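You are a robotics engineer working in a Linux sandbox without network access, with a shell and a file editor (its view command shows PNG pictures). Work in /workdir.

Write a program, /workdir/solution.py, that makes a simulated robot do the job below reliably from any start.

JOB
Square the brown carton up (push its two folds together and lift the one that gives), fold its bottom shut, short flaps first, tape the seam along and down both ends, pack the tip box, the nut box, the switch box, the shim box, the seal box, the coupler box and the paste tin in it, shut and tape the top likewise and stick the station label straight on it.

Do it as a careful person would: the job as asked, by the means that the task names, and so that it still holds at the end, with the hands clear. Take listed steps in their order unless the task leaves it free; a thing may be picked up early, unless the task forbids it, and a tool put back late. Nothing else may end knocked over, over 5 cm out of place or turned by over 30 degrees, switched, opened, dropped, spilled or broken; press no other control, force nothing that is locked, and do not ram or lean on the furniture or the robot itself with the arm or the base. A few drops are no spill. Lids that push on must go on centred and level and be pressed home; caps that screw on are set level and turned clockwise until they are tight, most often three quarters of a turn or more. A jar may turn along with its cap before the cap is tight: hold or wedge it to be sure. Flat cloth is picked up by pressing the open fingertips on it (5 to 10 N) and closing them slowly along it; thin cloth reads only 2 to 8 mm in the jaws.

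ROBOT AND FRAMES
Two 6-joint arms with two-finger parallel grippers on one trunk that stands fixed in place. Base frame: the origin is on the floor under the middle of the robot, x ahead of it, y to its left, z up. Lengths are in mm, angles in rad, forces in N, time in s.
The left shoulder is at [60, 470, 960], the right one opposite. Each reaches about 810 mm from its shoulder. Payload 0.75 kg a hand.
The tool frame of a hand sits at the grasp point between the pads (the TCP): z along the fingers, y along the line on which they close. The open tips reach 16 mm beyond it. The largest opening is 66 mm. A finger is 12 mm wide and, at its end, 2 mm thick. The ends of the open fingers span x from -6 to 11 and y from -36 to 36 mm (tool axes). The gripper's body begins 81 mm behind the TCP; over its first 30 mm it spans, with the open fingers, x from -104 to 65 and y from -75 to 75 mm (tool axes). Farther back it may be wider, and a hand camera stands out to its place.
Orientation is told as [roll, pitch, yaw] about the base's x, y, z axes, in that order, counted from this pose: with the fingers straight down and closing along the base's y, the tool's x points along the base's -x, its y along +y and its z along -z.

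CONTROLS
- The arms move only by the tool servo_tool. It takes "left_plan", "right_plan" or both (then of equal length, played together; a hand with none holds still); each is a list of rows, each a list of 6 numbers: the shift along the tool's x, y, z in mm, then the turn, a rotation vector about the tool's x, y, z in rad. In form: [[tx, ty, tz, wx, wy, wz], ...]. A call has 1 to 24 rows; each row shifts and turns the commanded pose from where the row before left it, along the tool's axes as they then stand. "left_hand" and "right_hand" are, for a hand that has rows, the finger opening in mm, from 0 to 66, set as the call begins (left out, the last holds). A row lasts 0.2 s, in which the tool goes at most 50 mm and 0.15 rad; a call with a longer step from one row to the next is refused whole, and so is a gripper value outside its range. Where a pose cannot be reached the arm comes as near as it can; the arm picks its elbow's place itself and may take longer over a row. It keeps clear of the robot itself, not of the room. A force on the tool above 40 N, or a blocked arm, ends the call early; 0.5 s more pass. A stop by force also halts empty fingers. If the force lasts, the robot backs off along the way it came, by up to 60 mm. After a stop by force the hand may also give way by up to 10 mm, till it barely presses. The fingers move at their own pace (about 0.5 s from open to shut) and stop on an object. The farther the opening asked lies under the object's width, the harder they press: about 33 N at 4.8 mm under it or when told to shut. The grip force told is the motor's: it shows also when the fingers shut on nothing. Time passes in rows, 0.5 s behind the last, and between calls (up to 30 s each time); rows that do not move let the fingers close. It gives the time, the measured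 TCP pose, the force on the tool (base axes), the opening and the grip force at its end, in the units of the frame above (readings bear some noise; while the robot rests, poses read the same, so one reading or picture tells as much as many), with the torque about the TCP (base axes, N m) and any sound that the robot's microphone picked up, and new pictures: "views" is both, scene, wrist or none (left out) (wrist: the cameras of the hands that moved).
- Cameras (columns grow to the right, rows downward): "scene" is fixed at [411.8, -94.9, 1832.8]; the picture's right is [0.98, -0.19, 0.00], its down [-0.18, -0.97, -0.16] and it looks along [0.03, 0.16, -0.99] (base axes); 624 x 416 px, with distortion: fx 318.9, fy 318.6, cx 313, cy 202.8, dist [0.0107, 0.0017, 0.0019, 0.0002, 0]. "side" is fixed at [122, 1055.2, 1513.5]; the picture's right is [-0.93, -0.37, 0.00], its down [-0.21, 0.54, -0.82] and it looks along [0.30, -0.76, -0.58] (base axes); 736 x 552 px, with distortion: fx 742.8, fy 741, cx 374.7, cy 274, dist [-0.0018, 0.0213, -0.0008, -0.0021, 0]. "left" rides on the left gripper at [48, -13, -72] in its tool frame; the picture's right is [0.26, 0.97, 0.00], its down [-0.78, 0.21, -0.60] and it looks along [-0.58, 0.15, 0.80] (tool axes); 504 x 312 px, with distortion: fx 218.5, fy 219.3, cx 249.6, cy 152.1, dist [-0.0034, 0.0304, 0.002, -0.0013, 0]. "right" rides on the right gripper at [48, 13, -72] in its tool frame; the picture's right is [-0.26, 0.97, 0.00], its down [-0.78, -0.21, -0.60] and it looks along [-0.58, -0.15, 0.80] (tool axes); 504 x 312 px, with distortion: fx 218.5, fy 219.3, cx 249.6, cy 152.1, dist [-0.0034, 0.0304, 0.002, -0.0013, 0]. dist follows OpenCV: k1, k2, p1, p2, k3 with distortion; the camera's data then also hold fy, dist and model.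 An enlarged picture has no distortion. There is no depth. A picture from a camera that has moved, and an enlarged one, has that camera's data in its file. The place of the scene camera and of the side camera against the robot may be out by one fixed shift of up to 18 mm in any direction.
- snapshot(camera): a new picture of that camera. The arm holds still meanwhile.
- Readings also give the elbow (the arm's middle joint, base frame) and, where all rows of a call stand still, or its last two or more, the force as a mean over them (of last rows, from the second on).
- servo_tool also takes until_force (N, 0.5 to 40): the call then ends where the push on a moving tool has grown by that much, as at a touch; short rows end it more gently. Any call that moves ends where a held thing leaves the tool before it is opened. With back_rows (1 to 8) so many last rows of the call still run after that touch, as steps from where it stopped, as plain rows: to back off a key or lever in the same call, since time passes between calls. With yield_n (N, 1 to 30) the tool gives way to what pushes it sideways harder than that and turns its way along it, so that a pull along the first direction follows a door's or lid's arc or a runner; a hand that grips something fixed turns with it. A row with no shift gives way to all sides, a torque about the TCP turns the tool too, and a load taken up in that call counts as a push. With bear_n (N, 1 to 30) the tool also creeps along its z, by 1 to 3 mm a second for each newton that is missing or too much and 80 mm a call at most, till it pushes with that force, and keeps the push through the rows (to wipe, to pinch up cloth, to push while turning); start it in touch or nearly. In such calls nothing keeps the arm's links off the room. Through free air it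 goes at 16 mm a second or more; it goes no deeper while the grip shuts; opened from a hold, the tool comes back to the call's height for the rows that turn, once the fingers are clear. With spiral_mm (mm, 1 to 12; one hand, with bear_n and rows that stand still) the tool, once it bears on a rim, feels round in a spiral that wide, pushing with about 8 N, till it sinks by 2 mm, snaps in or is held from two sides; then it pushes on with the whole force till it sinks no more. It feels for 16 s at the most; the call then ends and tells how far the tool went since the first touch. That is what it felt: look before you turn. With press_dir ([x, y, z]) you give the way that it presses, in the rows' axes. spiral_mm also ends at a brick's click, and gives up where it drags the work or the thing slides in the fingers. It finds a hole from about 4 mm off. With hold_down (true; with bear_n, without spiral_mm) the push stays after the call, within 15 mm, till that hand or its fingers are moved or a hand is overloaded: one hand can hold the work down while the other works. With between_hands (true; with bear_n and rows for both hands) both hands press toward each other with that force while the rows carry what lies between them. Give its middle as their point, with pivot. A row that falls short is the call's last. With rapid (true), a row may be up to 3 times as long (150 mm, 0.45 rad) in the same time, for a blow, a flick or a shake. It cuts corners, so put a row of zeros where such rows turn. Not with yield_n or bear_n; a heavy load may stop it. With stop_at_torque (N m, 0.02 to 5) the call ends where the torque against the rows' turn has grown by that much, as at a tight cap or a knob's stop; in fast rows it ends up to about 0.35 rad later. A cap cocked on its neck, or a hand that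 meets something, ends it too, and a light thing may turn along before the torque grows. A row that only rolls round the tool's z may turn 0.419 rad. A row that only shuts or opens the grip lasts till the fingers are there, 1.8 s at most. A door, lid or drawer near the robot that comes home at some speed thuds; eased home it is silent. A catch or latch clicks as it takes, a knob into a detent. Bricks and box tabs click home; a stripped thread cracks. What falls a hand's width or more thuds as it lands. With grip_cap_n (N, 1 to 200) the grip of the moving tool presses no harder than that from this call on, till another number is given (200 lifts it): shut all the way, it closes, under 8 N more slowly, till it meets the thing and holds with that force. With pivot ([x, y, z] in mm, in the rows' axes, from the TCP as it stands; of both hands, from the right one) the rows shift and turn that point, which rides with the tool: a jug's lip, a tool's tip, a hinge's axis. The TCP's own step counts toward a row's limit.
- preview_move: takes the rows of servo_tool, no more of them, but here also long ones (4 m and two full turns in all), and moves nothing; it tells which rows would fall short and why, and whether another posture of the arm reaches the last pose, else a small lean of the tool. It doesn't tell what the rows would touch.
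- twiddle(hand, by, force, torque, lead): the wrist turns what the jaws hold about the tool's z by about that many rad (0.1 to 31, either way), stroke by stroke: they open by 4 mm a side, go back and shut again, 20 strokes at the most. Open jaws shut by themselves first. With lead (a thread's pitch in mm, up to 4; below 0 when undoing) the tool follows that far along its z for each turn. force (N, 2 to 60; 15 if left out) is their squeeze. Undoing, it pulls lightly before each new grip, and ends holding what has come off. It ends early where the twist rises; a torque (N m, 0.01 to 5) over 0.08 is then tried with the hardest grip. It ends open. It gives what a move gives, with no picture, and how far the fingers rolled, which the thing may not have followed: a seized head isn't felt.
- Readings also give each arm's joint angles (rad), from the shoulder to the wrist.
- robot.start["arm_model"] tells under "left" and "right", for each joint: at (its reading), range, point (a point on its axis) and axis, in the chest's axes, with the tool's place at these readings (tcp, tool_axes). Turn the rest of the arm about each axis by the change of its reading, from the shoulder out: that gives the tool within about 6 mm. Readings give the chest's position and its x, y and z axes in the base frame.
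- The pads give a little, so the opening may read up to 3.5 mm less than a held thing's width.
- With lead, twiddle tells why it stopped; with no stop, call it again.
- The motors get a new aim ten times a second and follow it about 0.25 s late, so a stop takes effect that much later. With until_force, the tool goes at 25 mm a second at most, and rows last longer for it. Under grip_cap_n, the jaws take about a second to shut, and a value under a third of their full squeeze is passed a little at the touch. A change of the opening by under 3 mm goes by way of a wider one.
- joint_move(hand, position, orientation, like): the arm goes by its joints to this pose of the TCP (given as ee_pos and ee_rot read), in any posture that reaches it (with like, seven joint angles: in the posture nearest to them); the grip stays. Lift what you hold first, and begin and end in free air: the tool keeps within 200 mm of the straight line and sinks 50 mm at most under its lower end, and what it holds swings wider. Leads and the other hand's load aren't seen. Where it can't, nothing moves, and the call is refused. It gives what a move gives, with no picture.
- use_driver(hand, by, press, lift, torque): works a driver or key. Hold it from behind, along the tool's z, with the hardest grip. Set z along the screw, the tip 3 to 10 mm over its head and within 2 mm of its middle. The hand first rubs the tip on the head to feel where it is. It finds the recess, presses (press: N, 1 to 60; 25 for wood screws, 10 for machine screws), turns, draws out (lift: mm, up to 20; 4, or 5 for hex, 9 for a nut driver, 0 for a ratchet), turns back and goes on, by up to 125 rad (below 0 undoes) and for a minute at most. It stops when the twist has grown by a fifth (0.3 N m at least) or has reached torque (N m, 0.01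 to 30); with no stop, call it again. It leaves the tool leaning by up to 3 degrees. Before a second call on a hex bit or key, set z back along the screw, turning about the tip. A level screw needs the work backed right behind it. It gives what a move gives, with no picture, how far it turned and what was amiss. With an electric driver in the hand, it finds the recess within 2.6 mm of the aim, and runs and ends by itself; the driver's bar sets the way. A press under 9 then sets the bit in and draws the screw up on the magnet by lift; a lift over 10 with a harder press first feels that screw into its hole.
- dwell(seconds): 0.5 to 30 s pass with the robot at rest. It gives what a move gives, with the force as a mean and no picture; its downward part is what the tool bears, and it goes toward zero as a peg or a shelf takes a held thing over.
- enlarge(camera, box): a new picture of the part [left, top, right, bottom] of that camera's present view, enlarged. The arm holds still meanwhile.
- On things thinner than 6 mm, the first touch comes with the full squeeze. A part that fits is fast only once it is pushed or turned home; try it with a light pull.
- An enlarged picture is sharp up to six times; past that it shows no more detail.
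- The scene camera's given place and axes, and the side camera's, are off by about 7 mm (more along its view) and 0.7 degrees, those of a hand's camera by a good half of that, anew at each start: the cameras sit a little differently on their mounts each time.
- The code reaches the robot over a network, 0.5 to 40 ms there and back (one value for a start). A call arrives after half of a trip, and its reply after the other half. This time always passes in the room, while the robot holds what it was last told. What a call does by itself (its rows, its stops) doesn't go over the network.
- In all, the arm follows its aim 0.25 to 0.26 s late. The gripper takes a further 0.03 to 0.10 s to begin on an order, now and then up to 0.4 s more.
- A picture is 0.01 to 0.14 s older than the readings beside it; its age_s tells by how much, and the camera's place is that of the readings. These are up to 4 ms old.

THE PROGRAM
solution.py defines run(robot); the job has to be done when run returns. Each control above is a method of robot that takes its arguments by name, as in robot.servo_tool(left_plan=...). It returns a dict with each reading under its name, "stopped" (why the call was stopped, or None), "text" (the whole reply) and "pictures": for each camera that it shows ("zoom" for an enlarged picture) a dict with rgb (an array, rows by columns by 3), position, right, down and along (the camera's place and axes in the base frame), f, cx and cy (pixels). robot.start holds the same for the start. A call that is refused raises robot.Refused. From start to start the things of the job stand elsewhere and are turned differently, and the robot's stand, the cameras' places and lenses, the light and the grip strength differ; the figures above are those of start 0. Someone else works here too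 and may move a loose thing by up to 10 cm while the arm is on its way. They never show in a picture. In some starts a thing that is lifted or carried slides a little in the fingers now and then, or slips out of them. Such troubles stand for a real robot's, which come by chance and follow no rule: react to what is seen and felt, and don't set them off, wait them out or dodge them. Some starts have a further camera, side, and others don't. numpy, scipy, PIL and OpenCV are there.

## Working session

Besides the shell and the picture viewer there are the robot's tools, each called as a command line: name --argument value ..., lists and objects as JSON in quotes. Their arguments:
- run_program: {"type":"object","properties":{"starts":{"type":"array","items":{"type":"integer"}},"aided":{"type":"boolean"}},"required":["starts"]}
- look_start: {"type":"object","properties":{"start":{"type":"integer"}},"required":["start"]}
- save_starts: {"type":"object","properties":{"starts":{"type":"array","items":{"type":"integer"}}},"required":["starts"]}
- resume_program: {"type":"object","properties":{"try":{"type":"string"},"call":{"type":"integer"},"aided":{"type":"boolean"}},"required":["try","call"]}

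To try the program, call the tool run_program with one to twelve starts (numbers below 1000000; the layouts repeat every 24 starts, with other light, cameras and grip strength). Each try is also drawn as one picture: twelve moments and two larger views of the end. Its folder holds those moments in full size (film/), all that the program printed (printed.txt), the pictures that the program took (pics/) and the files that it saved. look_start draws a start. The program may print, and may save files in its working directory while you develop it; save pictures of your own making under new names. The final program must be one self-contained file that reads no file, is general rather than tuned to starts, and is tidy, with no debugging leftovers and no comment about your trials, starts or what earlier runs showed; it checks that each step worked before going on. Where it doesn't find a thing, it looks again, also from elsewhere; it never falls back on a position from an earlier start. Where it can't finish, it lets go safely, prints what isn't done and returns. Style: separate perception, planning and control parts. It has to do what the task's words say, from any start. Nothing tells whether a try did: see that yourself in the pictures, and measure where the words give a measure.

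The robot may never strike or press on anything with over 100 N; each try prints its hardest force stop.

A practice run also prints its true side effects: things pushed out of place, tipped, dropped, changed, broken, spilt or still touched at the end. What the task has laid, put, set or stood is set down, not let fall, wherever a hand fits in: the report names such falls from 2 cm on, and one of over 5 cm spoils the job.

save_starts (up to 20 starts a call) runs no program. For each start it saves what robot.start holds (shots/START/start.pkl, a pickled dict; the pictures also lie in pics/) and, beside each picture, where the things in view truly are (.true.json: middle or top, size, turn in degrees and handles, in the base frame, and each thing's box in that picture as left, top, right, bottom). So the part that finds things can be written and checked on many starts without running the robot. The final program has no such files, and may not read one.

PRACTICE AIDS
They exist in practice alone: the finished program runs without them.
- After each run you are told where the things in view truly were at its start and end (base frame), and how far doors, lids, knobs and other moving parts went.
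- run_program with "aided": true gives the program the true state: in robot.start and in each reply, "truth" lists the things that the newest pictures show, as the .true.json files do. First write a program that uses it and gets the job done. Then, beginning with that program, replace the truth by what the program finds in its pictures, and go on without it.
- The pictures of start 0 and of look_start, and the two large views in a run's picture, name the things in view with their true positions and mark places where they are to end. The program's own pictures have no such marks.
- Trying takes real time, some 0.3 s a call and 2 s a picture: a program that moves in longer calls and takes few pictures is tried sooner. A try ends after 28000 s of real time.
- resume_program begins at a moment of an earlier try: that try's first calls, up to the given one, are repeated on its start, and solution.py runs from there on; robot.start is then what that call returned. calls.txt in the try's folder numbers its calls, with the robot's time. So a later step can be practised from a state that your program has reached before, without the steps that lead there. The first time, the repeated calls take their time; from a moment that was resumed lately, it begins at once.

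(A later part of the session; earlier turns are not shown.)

```bash
cd /workdir && cat dev/h9.py dev/off.py; cat tl; ls runs/087_start153; grep -n -i "while\|gun\|step" runs/087_start153/printed.txt | cut -c1-200 | tail -50
```

```text
_m0=Eyes.measure_hold; _N=[0]
def _m1(s,gun):
    _m0(s,gun); _N[0]+=1
    k=int(abs(s.cameras['scene'].mount[0][0])*10)%3
    if _N[0]==1: gun.hold[0]+=(8,13,19)[k]; gun.arm.take(gun); print('induced',(8,13,19)[k])
Eyes.measure_hold=_m1
def after(name,job,spy):
    if 'fetching' in name: job.passes=2
# offline helpers
import json,glob,time,sys,os
exec(''.join(open(f).read() for f in('src/geo.py','src/ctl.py','src/things.py','src/see.py','src/plan.py','src/job.py','dev/dbg.py','dev/truth.py') if os.path.exists(f)))
def load(f):
    p=json.load(open(f+'.json')); p['rgb']=cv2.imread(f+'.png')[:,:,::-1].copy(); return p
def draw(pic,things,im=None,s=1):
    im=cv2.resize(pic.rgb[...,::-1].astype('u1'),None,fx=s,fy=s) if im is None else im
    for t in things:
        B=Blocks(t.blocks())
        for m in t.marks(pic.eye):
            X=B.world(*m[:2])
            for p,h in zip(pic.project(X),pic.hidden(X)): cv2.circle(im,tuple(np.rint((p+.5)*s-.5).astype(int).tolist()),1 if s>1 else 0,(255,0,255) if h else (0,255,0) if m.colour!='shade' else (255,255,0),-1)
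    return im
def mont(ims,cols=3,W=1500):
    h=max(i.shape[0] for i in ims); w=max(i.shape[1] for i in ims); M=np.zeros((-(-len(ims)//cols)*h,cols*w,3),'u1')
    for k,i in enumerate(ims): M[k//cols*h:k//cols*h+i.shape[0],k%cols*w:k%cols*w+i.shape[1]]=i
    if M.shape[1]>W: M=cv2.resize(M,None,fx=W/M.shape[1],fy=W/M.shape[1],interpolation=cv2.INTER_AREA)
    cv2.imwrite('tmp/a.png',M)
import io
def undump(f):
    u=pickle.Unpickler(open(f,'rb')); u.persistent_load=lambda k: None if k=='spy' else np.zeros(k) if isinstance(k,tuple) else globals()[k]; return u.load()
def pics_of(entries):
    out=[]
    for cam,j,sp,d in entries:
        if 'png' in d: d['rgb']=cv2.imdecode(np.frombuffer(d['png'],'u1'),1)
        p=Picture(cam,d); p.joints,p.spheres=j,sp; out.append(p)
    return out
if os.path.exists('tmp/a.png'): os.remove('tmp/a.png')
#!/usr/bin/env python3
# tl run : tape log
import sys,re
h='';g='';on=True
for l in open(f'runs/{sys.argv[1]}/dev.txt'):
    if 'STEP' in l: on='taping' in l
    if 'heard: ' in l: h=re.search(r"heard: ([^']*)",l)[1]
    if ' mv r' in l: g=re.sub(r'[ .]+',' ',re.search(r'give \[(.*?)\]',l)[1]).replace('-0','0')
    m=re.match(r'\[(\d+) .*roller \[(.*?)\] tilt (\S+).*skew (?P<s>\S+).*Fw (\S+)',l)
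    if m and on: print(m[1],*[round(float(x)) for x in m[2].split()],'t'+m[3],'s'+m['s'],'F'+m[5],'g('+g.strip()+')',h.upper(),end=' | '); h=''
print()
calls.txt
dev.txt
film
film.png
log.pkl
pics
printed.txt
see005.pkl
see007.pkl
see009.pkl
see011.pkl
see013.pkl
see015.pkl
see017.pkl
see018.pkl
see020.pkl
see021.pkl
see023.pkl
see026.pkl
see028.pkl
see073.pkl
see074.pkl
see075.pkl
see076.pkl
see077.pkl
see078.pkl
see079.pkl
see080.pkl
see081.pkl
see082.pkl
see088.pkl
see105.pkl
see114.pkl
see122.pkl
see133.pkl
see140.pkl
see148.pkl
see156.pkl
see167.pkl
see184.pkl
see189.pkl
see193.pkl
see211.pkl
see213.pkl
see215.pkl
see217.pkl
see219.pkl
see221.pkl
see223.pkl
solution.py
state1.pkl
state2.pkl
state3.pkl
state4.pkl
state5.pkl
state6.pkl
state7.pkl
1:While taping the bottom: the right hand has lost what it held
2:While taping the bottom: a move ended early (stopped in row 1 (right hand): the held thing left the tool; the commanded pose is now the measured one)
3:While taping the bottom: the right hand has no room to work
4:While taping the bottom: the right hand has no room to work
5:While taping the bottom: the right hand has no room to work
6:While taping the bottom: the right hand has no room to work
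7:While taping the bottom: the right hand has no room to work
8:While taping the bottom: the right hand has no room to work
```

```bash
cd /workdir; cat mk; ls dev
```

```text
#!/usr/bin/env python3
# mk [last=N] [retry] [eN.py] [runs/X:step ...] | mk final
import sys,pickle,base64,zlib
src=''.join(open(f'src/{f}.py').read() for f in('geo','ctl','things','see','plan','job'))
if 'final' not in sys.argv:
    S={};last=None;ex=''
    for a in sys.argv[1:]:
        if a.startswith('last='): last=int(a[5:])
        elif a.endswith('.py'): ex=open('dev/'+a).read()
        elif ':' in a:
            r,k=a.split(':'); key,i,n,b=pickle.load(open(f'{r}/state{k}.pkl','rb')); S[key]=(i,n,base64.b64encode(zlib.compress(b)).decode()); print(r,'call',n)
    src+=''.join(open(f'dev/{f}.py').read() for f in('dbg','truth','main'))+ex+f'\nSTATES={S!r}\nLAST={last}\nRETRY={"retry" in sys.argv}\n'
open('solution.py','w').write(src)
dbg.py
drypatch.py
e1.py
e10.py
e11.py
e12.py
e13.py
e14.py
e15.py
e16.py
e17.py
e18.py
e19.py
e2.py
e20.py
e21.py
e22.py
e23.py
e24.py
e25.py
e26.py
e27.py
e28.py
e29.py
e3.py
e30.py
e31.py
e4.py
e5.py
e6.py
e7.py
e8.py
e9.py
h1.py
h2.py
h3.py
h4.py
h5.py
h6.py
h9.py
kin.py
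lib0.py
main.py
off.py
rob.py
truth.py
```

```bash
cd /workdir && cat dev/main.py; grep -n "gun" runs/087_start153/dev.txt | cut -c1-260 | tail -14; grep -n "class Gun" -A75 src/things.py
```

```text
# ---- dev harness
import io,base64,zlib,time,traceback
class _P(pickle.Pickler):
    def persistent_id(s,o):
        if isinstance(o,Spy): return 'spy'
        if isinstance(o,(type,type(unit))) and globals().get(o.__name__) is o and not o.__module__.startswith(('scipy','numpy','collections')): return o.__name__
        if isinstance(o,np.ndarray) and o.size>100000: return o.shape
def dump(job):
    b=io.BytesIO(); _P(b).dump(job); return b.getvalue()
def undump(b,spy):
    u=pickle.Unpickler(io.BytesIO(b)); u.persistent_load=lambda k: spy if k=='spy' else np.zeros(k) if isinstance(k,tuple) else globals()[k]; return u.load()
def true_state(thing,truth,T):
    if isinstance(thing,Carton):
        k=true_carton(truth)
        if not k: return None
        c,R,a,ang,_=k; names='flbr'; e='t'
        if R[:,2]@thing.pose[1][:,2]<0: R=R*V(1,-1,-1); a=180-a; names='blfr'; e='b'
        return V(*c[:2],thing.state[2]+wrap(azimuth(R[:,0])-thing.state[2]),a,np.degrees(np.arctan2(R[2,1],R[2,2])),*[ang.get(n+e,np.nan) for n in names])
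    t=T.get(thing.name) or T.get('red '+thing.name)
    if not t: return None
    if isinstance(thing,Gun): return V(*(V(*t['centre'])-turn(EZ,t['yaw'])@V(-142.2,52.8,0))[:2],t['yaw'])
    return V(*t['centre'][:2],thing.state[2]+wrap(t['yaw']-thing.state[2],90)*(thing.name!='paste tin'))
def why(arm,p,grasp,stages,options,scenes,partner=None,opening=None,like=None,touching=True):
    T=p.track; S=np.minimum(T-arm.LOW,arm.HIGH-T); D=np.abs(np.diff(T,axis=0)); pl=np.array([arm.pose_at(q)[0] for q in T]); R=[]
    for i,(st,B) in enumerate(zip(stages,scenes if isinstance(scenes,list) else itertools.repeat(scenes))):
        P=p.way(*st); q=arm.nearest(P,T[np.linalg.norm(pl-P[0],axis=1).argmin()]); c,r=arm_spheres(arm,q,opening); d=(B.distance(c)-r)[FINGERTIPS:-4]; k=Planner.clearance(arm,q,B,partner,opening,True)
        R.append((round(k),i,f'sph{d.argmin()+FINGERTIPS}@{c[d.argmin()+FINGERTIPS].round()}' if d.min()<=k else 'self' if Planner.clearance(arm,q,B,None,opening,True)<=k else 'other'))
    return f'slack {S.min():.2f} q{S.argmin()%6+1}@{S.argmin()//6}/{len(T)} step {D.max():.2f} room {min(R)}'
def run(robot):
    spy=Spy(robot); DRY='DRY' in globals(); out=open('dev.txt','w'); t00=time.time()
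    def log(*a):
        print(f'[{spy.n+BASE[0]} {spy.t:.0f}s]',*a,file=out,flush=True)
        if DRY: print(*a)
    _pr=print
    def pr(*a,**k):
        _pr(*a,**k)
        if 'file' not in k and not DRY: _pr(f'[{spy.n+BASE[0]}] PRINT',*a,file=out,flush=True)
    globals()['print']=pr; globals()['log']=spy.say=log; BASE=[0]; first=0
    _adj=adjust; last={}
    def adj(*a): last['q']=_adj(*a); last['a']=a; return last['q']
    globals()['adjust']=adj; _loc=Eyes.locate
    def loc(s,thing,*a,**k):
        if DRY: return robot.locate(thing)
        before=copy.deepcopy(thing); ok=_loc(s,thing,*a,**k); tr=true_state(thing,spy.truth,spy.T); L=last['a']
        log('see',thing.name,ok,'%.2f %d'%last['q'],thing.state,'ERR',None if tr is None else thing.state-tr)
        open(f'see{spy.n+BASE[0]:03d}.pkl','wb').write(dump((before,a,k,tr,[(p.camera,p.joints,p.spheres,p.call) for p in L[1]]))); return ok
    _mh=Eyes.measure_hold
    def mh(s,gun):
        if DRY: return True
        h0=gun.hold.copy(); ok=_mh(s,gun); h=compose(inverse(true_gun(spy.T['red tape gun'],gun.arm.pose)),gun.arm.pose)
        log('hold',ok,'%.2f %d'%last['q'],gun.hold,'true',h[0]+h[1][:,2]*16,'%.1f'%np.degrees(np.arcsin(-h[1][2,2])),'roller err',compose(h,inverse(gun.grip))[0])
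        open(f'hold{spy.n+BASE[0]:03d}.pkl','wb').write(dump((gun,h0,h,[(p.camera,p.joints,p.spheres,p.call) for p in last['a'][1]]))); return ok
    Eyes.measure_hold=mh
    Eyes.locate=loc; _pic=Eyes.picture
    def pic(s,*a): p=_pic(s,*a); p.call=DRY or dict(png=cv2.imencode('.png',p.rgb.astype('u1'))[1].tobytes(),f=p.focal[0],fy=p.focal[1],cx=p.centre[0],cy=p.centre[1],dist=p.distortion); return p
    Eyes.picture=pic; _ch=Planner.choose
    def ch(s,arm,*a,**k):
        t=time.process_time(); p=_ch(s,arm,*a,**k); log('plan',arm.name,'%.2f'%p.score,p.way and (p.way.func.__name__,p.way.keywords,p.track[0]),'%.1fs'%(time.process_time()-t),p.way and why(arm,p,*a,**k)); return p
    Planner.choose=ch; _go=Rig.move
    def mv(s,left=None,right=None,*a,**k):
        try: _go(s,left,right,*a,**k)
        finally:
            if not DRY and 'onmove' in globals(): onmove(job,spy,left,right)
            if not DRY: log('  mv',*[f'{A.name[0]} {A.tip.round()} give {A.give.round()} F {A.force.round()} g{A.opening:.0f}' for A,p in((s.left,left),(s.right,right)) if p is not None],'C',np.round(true_state(job.carton,spy.truth,spy.T) if true_carton(spy.truth) else 0))
            if not DRY and s.right.held is job.gun and right is not None and true_carton(spy.truth) and any('gun' in t['name'] for t in spy.truth):
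                G=true_gun(spy.T['red tape gun'],s.right.pose); h=compose(inverse(G),s.right.pose); log('     ',gunrep(G,*true_carton(spy.truth)[:2]),'hold',h[0]+h[1][:,2]*16,'%.1f'%np.degrees(np.arcsin(-h[1][2,2])),'Fw %.1f'%s.right.side_force)
    Rig.move=mv; _sw=Rig.glide
    def sw(s,arm,q):
        q0=arm.joints
        try: _sw(s,arm,q)
        finally: log('  glide',arm.name,q0,q,arm.joints-q)
    Rig.glide=sw; _ca=Job.carry
    def ca(s,*a,**k): log('carry',np.round(a),k); return _ca(s,*a,**k)
    Job.carry=ca; _lp=Job.peel_label
    def lp(s): _lp(s); log('pair','%.2f'%s.laying.score,list(s.laying.way.keywords.values()))
    Job.peel_label=lp; _dr=Job.drag
    def dr(s,a,o,t,g): log('pair','DRAG',t.name,(g.state-t.state)[:3]); _dr(s,a,o,t,g)
    Job.drag=dr
    if STATES:
        f=spy.snapshot(camera='scene')['pictures']['scene']['position']; key=min(STATES,key=lambda k:np.abs(V(*k)-f).sum())
        first,BASE[0],b=STATES[key]; job=undump(zlib.decompress(base64.b64decode(b)),spy); job.rig.note(spy.start)
        for A in (job.left,job.right): A.__dict__={**Arm(A.name).__dict__,**A.__dict__}
        job.planner.__dict__={**Planner([]).__dict__,**job.planner.__dict__}
        job.gun.__dict__={**Gun().__dict__,**job.gun.__dict__}
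        _E=Eyes; globals()['Eyes']=lambda r:None; job.__dict__={**Job(spy).__dict__,**job.__dict__}; globals()['Eyes']=_E
        if 'upgrade' in globals(): upgrade(job)
    else: job=Job(spy)
    if DRY: robot.attach(job,globals())
    try:
        for i,(name,step) in list(enumerate(job.steps()))[first:LAST]:
            if 'experiment' in globals() and STATES: experiment(job,spy); break
            log('STEP',i,name); job.attempt(name,step) if RETRY else step()
            if not DRY:
                if 'after' in globals(): after(name,job,spy)
                spy.dwell(seconds=0.5); pickle.dump((tuple(map(float,job.eyes.cameras['scene'].mount[0])),i+1,spy.n+BASE[0],dump(job)),open(f'state{i+1}.pkl','wb'))
                if i==0: [log('cal',a.name,np.degrees(a.zero),a.base,job.eyes.cameras[a.name].error*V(1,1,1,57,57,57),job.edge) for a in (job.left,job.right)]
        print('OK t=%.0f real=%.0f'%(spy.t,time.time()-t00))
    except Exception as e:
        log(traceback.format_exc()); print('FAIL',i,name,repr(e)[:150],'line',[f'{f.name}:{f.lineno}' for f in traceback.extract_tb(e.__traceback__)][1:4],'call',spy.n+BASE[0])
    if not DRY:
        for cam in ('side','scene'):
            try: spy.zoom(job.carton.pose[0],260,cam)
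            except Exception: pass
        spy.save()
139:[204 309s] plan right 0.81 ('pick_gun', {'askew': 0, 'ahead': 0}, array([ 0.6,  0.2,  2.5, -2.4,  0.5, -0.4])) 0.1s slack 0.46 q4@5/6 step 0.09 room (8, 2, 'sph56@[ 247. -318.  765.]')
149:[213 326s] see tape gun True 0.67 67 [ 601.3 -262.9   22.3] ERR [-16.3  49.7   0.3]
150:[213 326s] plan right -3.99 ('pick_gun', {'askew': -5}, array([-0.3,  1. ,  2. , -1.3, -1.6, -1.5])) 0.0s slack 0.17 q2@5/6 step 0.06 room (-56, 1, 'sph34@[ 370. -439.  696.]')
151:[213 326s] plan right -1.05 ('clasp_gun', {'spin': 0, 'pitch': 65}, array([ 0.3,  0.1,  2.3,  0.1,  0.3, -0.1])) 0.1s slack 0.54 q2@15/24 step 0.82 room (-14, 4, 'sph46@[ 396. -174.  880.]')
155:[215 328s] plan right -3.99 ('pick_gun', {'askew': -5}, array([-0.3,  1. ,  2. , -1.3, -1.6, -1.5])) 0.0s slack 0.17 q2@5/6 step 0.06 room (-56, 1, 'sph34@[ 370. -439.  696.]')
156:[215 328s] plan right -1.03 ('clasp_gun', {'spin': 0, 'pitch': 65}, array([ 0.3,  0.1,  2.3,  0.1,  0.3, -0.1])) 0.0s slack 0.54 q2@15/24 step 0.82 room (-14, 4, 'sph46@[ 396. -174.  880.]')
160:[217 330s] plan right -3.99 ('pick_gun', {'askew': -5}, array([-0.3,  1. ,  2. , -1.3, -1.6, -1.5])) 0.0s slack 0.17 q2@5/6 step 0.06 room (-56, 1, 'sph34@[ 370. -439.  696.]')
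161:[217 330s] plan right -1.03 ('clasp_gun', {'spin': 0, 'pitch': 65}, array([ 0.3,  0.1,  2.3,  0.1,  0.3, -0.1])) 0.0s slack 0.54 q2@15/24 step 0.82 room (-14, 4, 'sph46@[ 396. -174.  880.]')
165:[219 333s] plan right -3.99 ('pick_gun', {'askew': -5}, array([-0.3,  1. ,  2. , -1.3, -1.6, -1.5])) 0.0s slack 0.17 q2@5/6 step 0.06 room (-56, 1, 'sph34@[ 370. -439.  696.]')
166:[219 333s] plan right -1.03 ('clasp_gun', {'spin': 0, 'pitch': 65}, array([ 0.3,  0.1,  2.3,  0.1,  0.3, -0.1])) 0.1s slack 0.54 q2@15/24 step 0.82 room (-14, 4, 'sph46@[ 396. -174.  880.]')
170:[221 335s] plan right -3.99 ('pick_gun', {'askew': -5}, array([-0.3,  1. ,  2. , -1.3, -1.6, -1.5])) 0.0s slack 0.17 q2@5/6 step 0.06 room (-56, 1, 'sph34@[ 370. -439.  696.]')
171:[221 335s] plan right -1.02 ('clasp_gun', {'spin': 0, 'pitch': 65}, array([ 0.3,  0.1,  2.3,  0.1,  0.3, -0.1])) 0.1s slack 0.54 q2@15/24 step 0.82 room (-14, 4, 'sph46@[ 396. -174.  880.]')
175:[223 338s] plan right -3.99 ('pick_gun', {'askew': -5}, array([-0.3,  1. ,  2. , -1.3, -1.6, -1.5])) 0.0s slack 0.17 q2@5/6 step 0.06 room (-56, 1, 'sph34@[ 370. -439.  696.]')
176:[223 338s] plan right -1.03 ('clasp_gun', {'spin': 0, 'pitch': 65}, array([ 0.3,  0.1,  2.3,  0.1,  0.3, -0.1])) 0.0s slack 0.54 q2@15/24 step 0.82 room (-14, 4, 'sph46@[ 396. -174.  880.]')
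206:class Gun(Thing):
207-    """The tape gun. Its frame sits in the roller: x toward the nose, z along the roller."""
208-
209-    height = 29.0
210-    VIEW, GRID, YAWS = 250, 4, np.arange(-75, 76, 3)
211-    MASS, ROLLER, ROLL = 0.5, 12.0, vec(-106, 61, 0)
212-    PRESS = 6.0                     # the force on the roller at which the tape takes hold
213-    HOLD = (-178, 34.5, -3, 38)     # the fingertips' place on it and the hand's pitch
214-
215-    def __init__(self):
216-        super().__init__('tape gun', 620, -340)
217-        self.hold = vec(*self.HOLD)
218-        self.standing = False       # whether a fall has left it on its roller and its tail
219-
220-    @property
221-    def home(self):
222-        place, axes = super().home
223-        if self.standing:
224-            return place + EZ * (self.ROLLER - self.height), axes @ turn(EY, -7) @ turn(EX, 90)
225-        return place, axes
226-
227-    @property
228-    def grip(self):
229-        return tip_at(self.hold[:3], aim(0, self.hold[3], 180))
230-
231-    @property
232-    def slid(self):
233-        """Whether it has slid so far in the jaws that its tail may leave the palm."""
234-        return self.hold[0] < self.HOLD[0] - 18
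235-
236-    def shape(self):
237-        handle = vec(-232, 34.5, 0), np.eye(3)
238-        return [(*handle, vec(64, 11, 11)), (*handle, vec(64, 6.99, 15)),
239-                (vec(-30, 12, 0), turn(EZ, -20), vec(44, 14, 26)),
240-                *((self.ROLL, turn(EZ, angle), vec(51, 21, 26)) for angle in (0, 45, 90, 135))]
241-
242-    def spheres(self):
243-        drooping_nose = (0, 0, -40, 14), (-35, 22, -20, 27)
244-        return np.array([(0, 0, -14, 14), (0, 0, 14, 14), (-35, 22, 0, 27), (-285, 34.5, 0, 16), *drooping_nose,
245-                         *((*centre, 30) for centre in circle(self.ROLL, 28, 6)[0])])
246-
247-    def variants(self):
248-        other = copy.deepcopy(self)
249-        other.standing = not self.standing
250-        return [other]
251-
252-    def marks(self, eye):
253-        place, axes = self.pose
254-        handle = Blocks(self.blocks()[:2]).outline(eye, 'red', 6)
255-        if self.standing:
256-            roll = Blocks(self.blocks()[3:]).outline(eye, 'orange', 9)
257-            return [handle, roll._replace(parts=roll.parts + 3)]
258-        hub = self.mark(*circle(self.ROLL + EZ * 26, 37.5), 'red')
259-        return [handle, hub] if unit(eye - place) @ axes[:, 2] > 0.3 else [handle]
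260-
261-
262-class Label(Thing):
263-    """The station label. Its x runs from the end that is pinched to the other."""
264-
265-    HALF = vec(57, 38, 0.5)
266-    PINCH = vec(-43, 0, 0)
267-
268-    def __init__(self):
269-        super().__init__('station label', 480, -450)
270-        self.height, self.grip = 75.0, None
271-
272-    def lie_on(self, carton, side, spin):
273-        """Takes note that it lies along the seam of the shut carton, in the middle of one long flap."""
274-        place, axes = carton.pose
275-        x, y, z = place + axes @ vec(0, side * (carton.WIDTH / 4 + 1), carton.TOP)
276-        self.state[:], self.height = (x, y, carton.state[2] + spin), z - TABLE
277-
278-    def shape(self):
279-        return [(np.zeros(3), np.eye(3), self.HALF)]
280-
281-    def spheres(self):
```

```bash
cd /workdir && cat dry; cat dev/drypatch.py; ls tmp/*.py | tail -50
```

```text
#!/usr/bin/env python3
# kinematic dry run of solution.py with perfect perception: dry start [v]
import sys,pickle,json,numpy as np,os,io,builtins,warnings
warnings.simplefilter('ignore')
G={'DRY':True,'__name__':'sol'}; exec(compile(open(os.environ.get('SOL','solution.py')).read(),'solution.py','exec'),G); globals().update({k:G[k] for k in('Arm','Rotation','TOOL_DOWN','rot_exp')})
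arg=sys.argv[1]; LAY=pickle.load(open('tmp/layouts.pkl','rb'))[min(int(arg),12)]
st=pickle.load(open(f'shots/{arg}/start.pkl','rb')); os.chdir('tmp')
class Fake:
    class Refused(Exception): pass
    def __init__(s):
        s.start=st; s.A={h:Arm(h) for h in('left','right')}; s.t=0; s.seen=set()
        for a in s.A.values(): a.read(st)
    def attach(s,job,G):
        s.job=job; G['Eyes'].calibrate=lambda *a:True; G['table_edge']=lambda p:LAY['edge']
        if os.path.exists('../dev/drypatch.py'): exec(open('../dev/drypatch.py').read(),G)
    def locate(s,t):
        if t.name not in s.seen: t.state[:3]=LAY[t.name][:3]; s.seen.add(t.name)
        return True
    def rep(s):
        r=dict(st,text='',stopped=None,t=s.t,heard='rip')
        for h,a in s.A.items():
            p,R=a.chain(a.joints)[2:4]; r.update({h+'_joint angles':np.insert(a.joints,2,0),h+'_ee_pos':p,h+'_ee_rot':Rotation.from_matrix(R@TOOL_DOWN).as_euler('xyz'),h+'_grip_width':a.opening})
        return r
    def joint_move(s,hand,like,**k): q=np.delete(like,2); s.t+=1+np.abs(q-s.A[hand].joints).max(); s.A[hand].joints=q; return s.rep()
    def servo_tool(s,**k):
        for h,a in s.A.items():
            a.opening=k.get(h+'_hand',a.opening); p,R=a.chain(a.joints)[2:4]
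            for row in k.get(h+'_plan',[]):
                p,R=p+R@row[:3],R@rot_exp(row[3:]); q=a.nearest((p,R),a.joints)
                if q is None or a.slack(q)<-0.06: raise Exception(f'limit {h} {p} {q}')
                if np.abs(q-a.joints).max()>0.6: print('FAST JOINT',h,p,q-a.joints)
                a.joints=q; n=len(k[h+'_plan'])
        s.t+=0.5+0.2*n; return s.rep()
    def dwell(s,**k): return s.rep()
    def snapshot(s,**k): return s.rep()
    def enlarge(s,**k): return dict(text='',pictures={'zoom':st['pictures'][k['camera']]})
ST=[0]; f=Fake(); G['print']=lambda *a,**k:(None if 'file' in k else print(*a) if len(sys.argv)>2 or a[0][:2] in('OK','FA') else print(*a,end='; ') if a[0] in('pair',) or a[0]=='carry' and ST[0] in(4,19) else (float(a[2])<0.4 and not (a[3] and a[3][0] in('stop_fold','fork_fold','pinch_label','lay_label')) and (a[3] or ST[0] not in(1,24)) and print(ST[0],a[1][0]+a[2],a[3] and a[3][0],end='; ')) if a[0]=='plan' else ST.__setitem__(0,a[1]) if a[0]=='STEP' else None); print(arg,end=': '); G['run'](f)
_g=Rig.grip
def _grip(s,arm,opening,**k):
    _g(s,arm,opening,**k)
    if opening==0:
        import inspect; L=inspect.currentframe().f_back.f_locals
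        s.robot.r.A[arm.name].opening=arm.opening=L['good'].size[1]-1 if 'good' in L else 22 if 'gun' in L else 3
Rig.grip=_grip
Rig.bear=lambda *a:None
Job.listening=lambda *a:contextlib.nullcontext(0)
import os
if os.environ.get('SEED'):
    RNG=np.random.default_rng(int(os.environ['SEED'])); _at=Job.attempt; _cy=Job.carry; _mh2=Eyes.measure_hold
    def _attempt(s,*a): _at(s,*a)
    def _carry(s,x,y,yaw,roll=0,force=5):
        k=1 if roll else min(1,0.3+abs(yaw-s.carton.state[2])/50); _cy(s,x,y,yaw,roll,force)
        lo,hi=((-8,-5,-3),(15,7,3)) if roll else ((-7,-13,-11),(11,14,-2)) if force>10 else ((-7,-12,-4),(5,6,3)) if yaw>100 else ((-3,-8,-1),(15,6,9))
        s.carton.state[:3]+=k*RNG.uniform(lo,hi); s.carton.state[3]=RNG.uniform(86,94)
    Job.carry=_carry
    def _wrap(name,lo,hi,flaps=None):
        f=getattr(Job,name)
        def g(s):
            f(s); s.carton.state[:3]+=RNG.uniform(lo,hi)
            if flaps: s.carton.flaps[[1,3]]=RNG.uniform(*flaps,2)
        setattr(Job,name,g)
    _wrap('square',(-10,-15,-8),(12,15,4)); _wrap('fold_short_flaps',(-3,-4,-2),(7,4,2),(65,85)); _wrap('fold_long_flaps',(-4,-3,-1),(11,8,6))
    def _hold(s,gun): gun.hold[:]=RNG.uniform((-190,34.5,-7,27),(-173,34.5,4,41)); gun.arm.take(gun)
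    Eyes.measure_hold=_hold; _cg=Job.check_gun
    def _check(s): s.gun.state+=RNG.uniform((-5,-8,-2),(12,8,2)); return _cg(s)
    Job.check_gun=_check
_gv=Arm.give.fget; Arm.give=property(lambda s:_gv(s)*(0,0,1))
if os.environ.get('LEAD'):
    _rt=Arm.row_to; MX={}; _at2=Job.attempt
    def _row(s,j,p):
        r=_rt(s,j,p); d=np.linalg.norm(s.command[0]-s.chain(j)[2]); import inspect
        fn=[f.function for f in inspect.stack(0) if f.function in vars(Job)]; k=s.name[0]+fn[-1]
        MX[k]=max(MX.get(k,(0,)),(round(d),round(float(np.degrees(np.abs(s.lead).max())),1))); return r
    Arm.row_to=_row
    import atexit,sys; atexit.register(lambda:sys.stdout.write(str({k:v for k,v in MX.items() if v[0]>30})+'\n'))
Eyes.sees_into=lambda *a:True
tmp/cal.py
tmp/cam.py
tmp/col.py
tmp/e1.py
tmp/e2.py
tmp/ed.py
tmp/far.py
tmp/final_A.py
tmp/fr.py
tmp/fr2.py
tmp/fr3.py
tmp/g.py
tmp/g1.py
tmp/h.py
tmp/hand.py
tmp/k.py
tmp/k1.py
tmp/lay.py
tmp/lib.py
tmp/mont.py
tmp/montage.py
tmp/mouth.py
tmp/mouth2.py
tmp/ortho.py
tmp/ov.py
tmp/p.py
tmp/peek.py
tmp/r78.py
tmp/sol_mc.py
tmp/t.py
tmp/t1.py
tmp/t2.py
tmp/t3.py
tmp/t4.py
tmp/t5.py
tmp/tab.py
```

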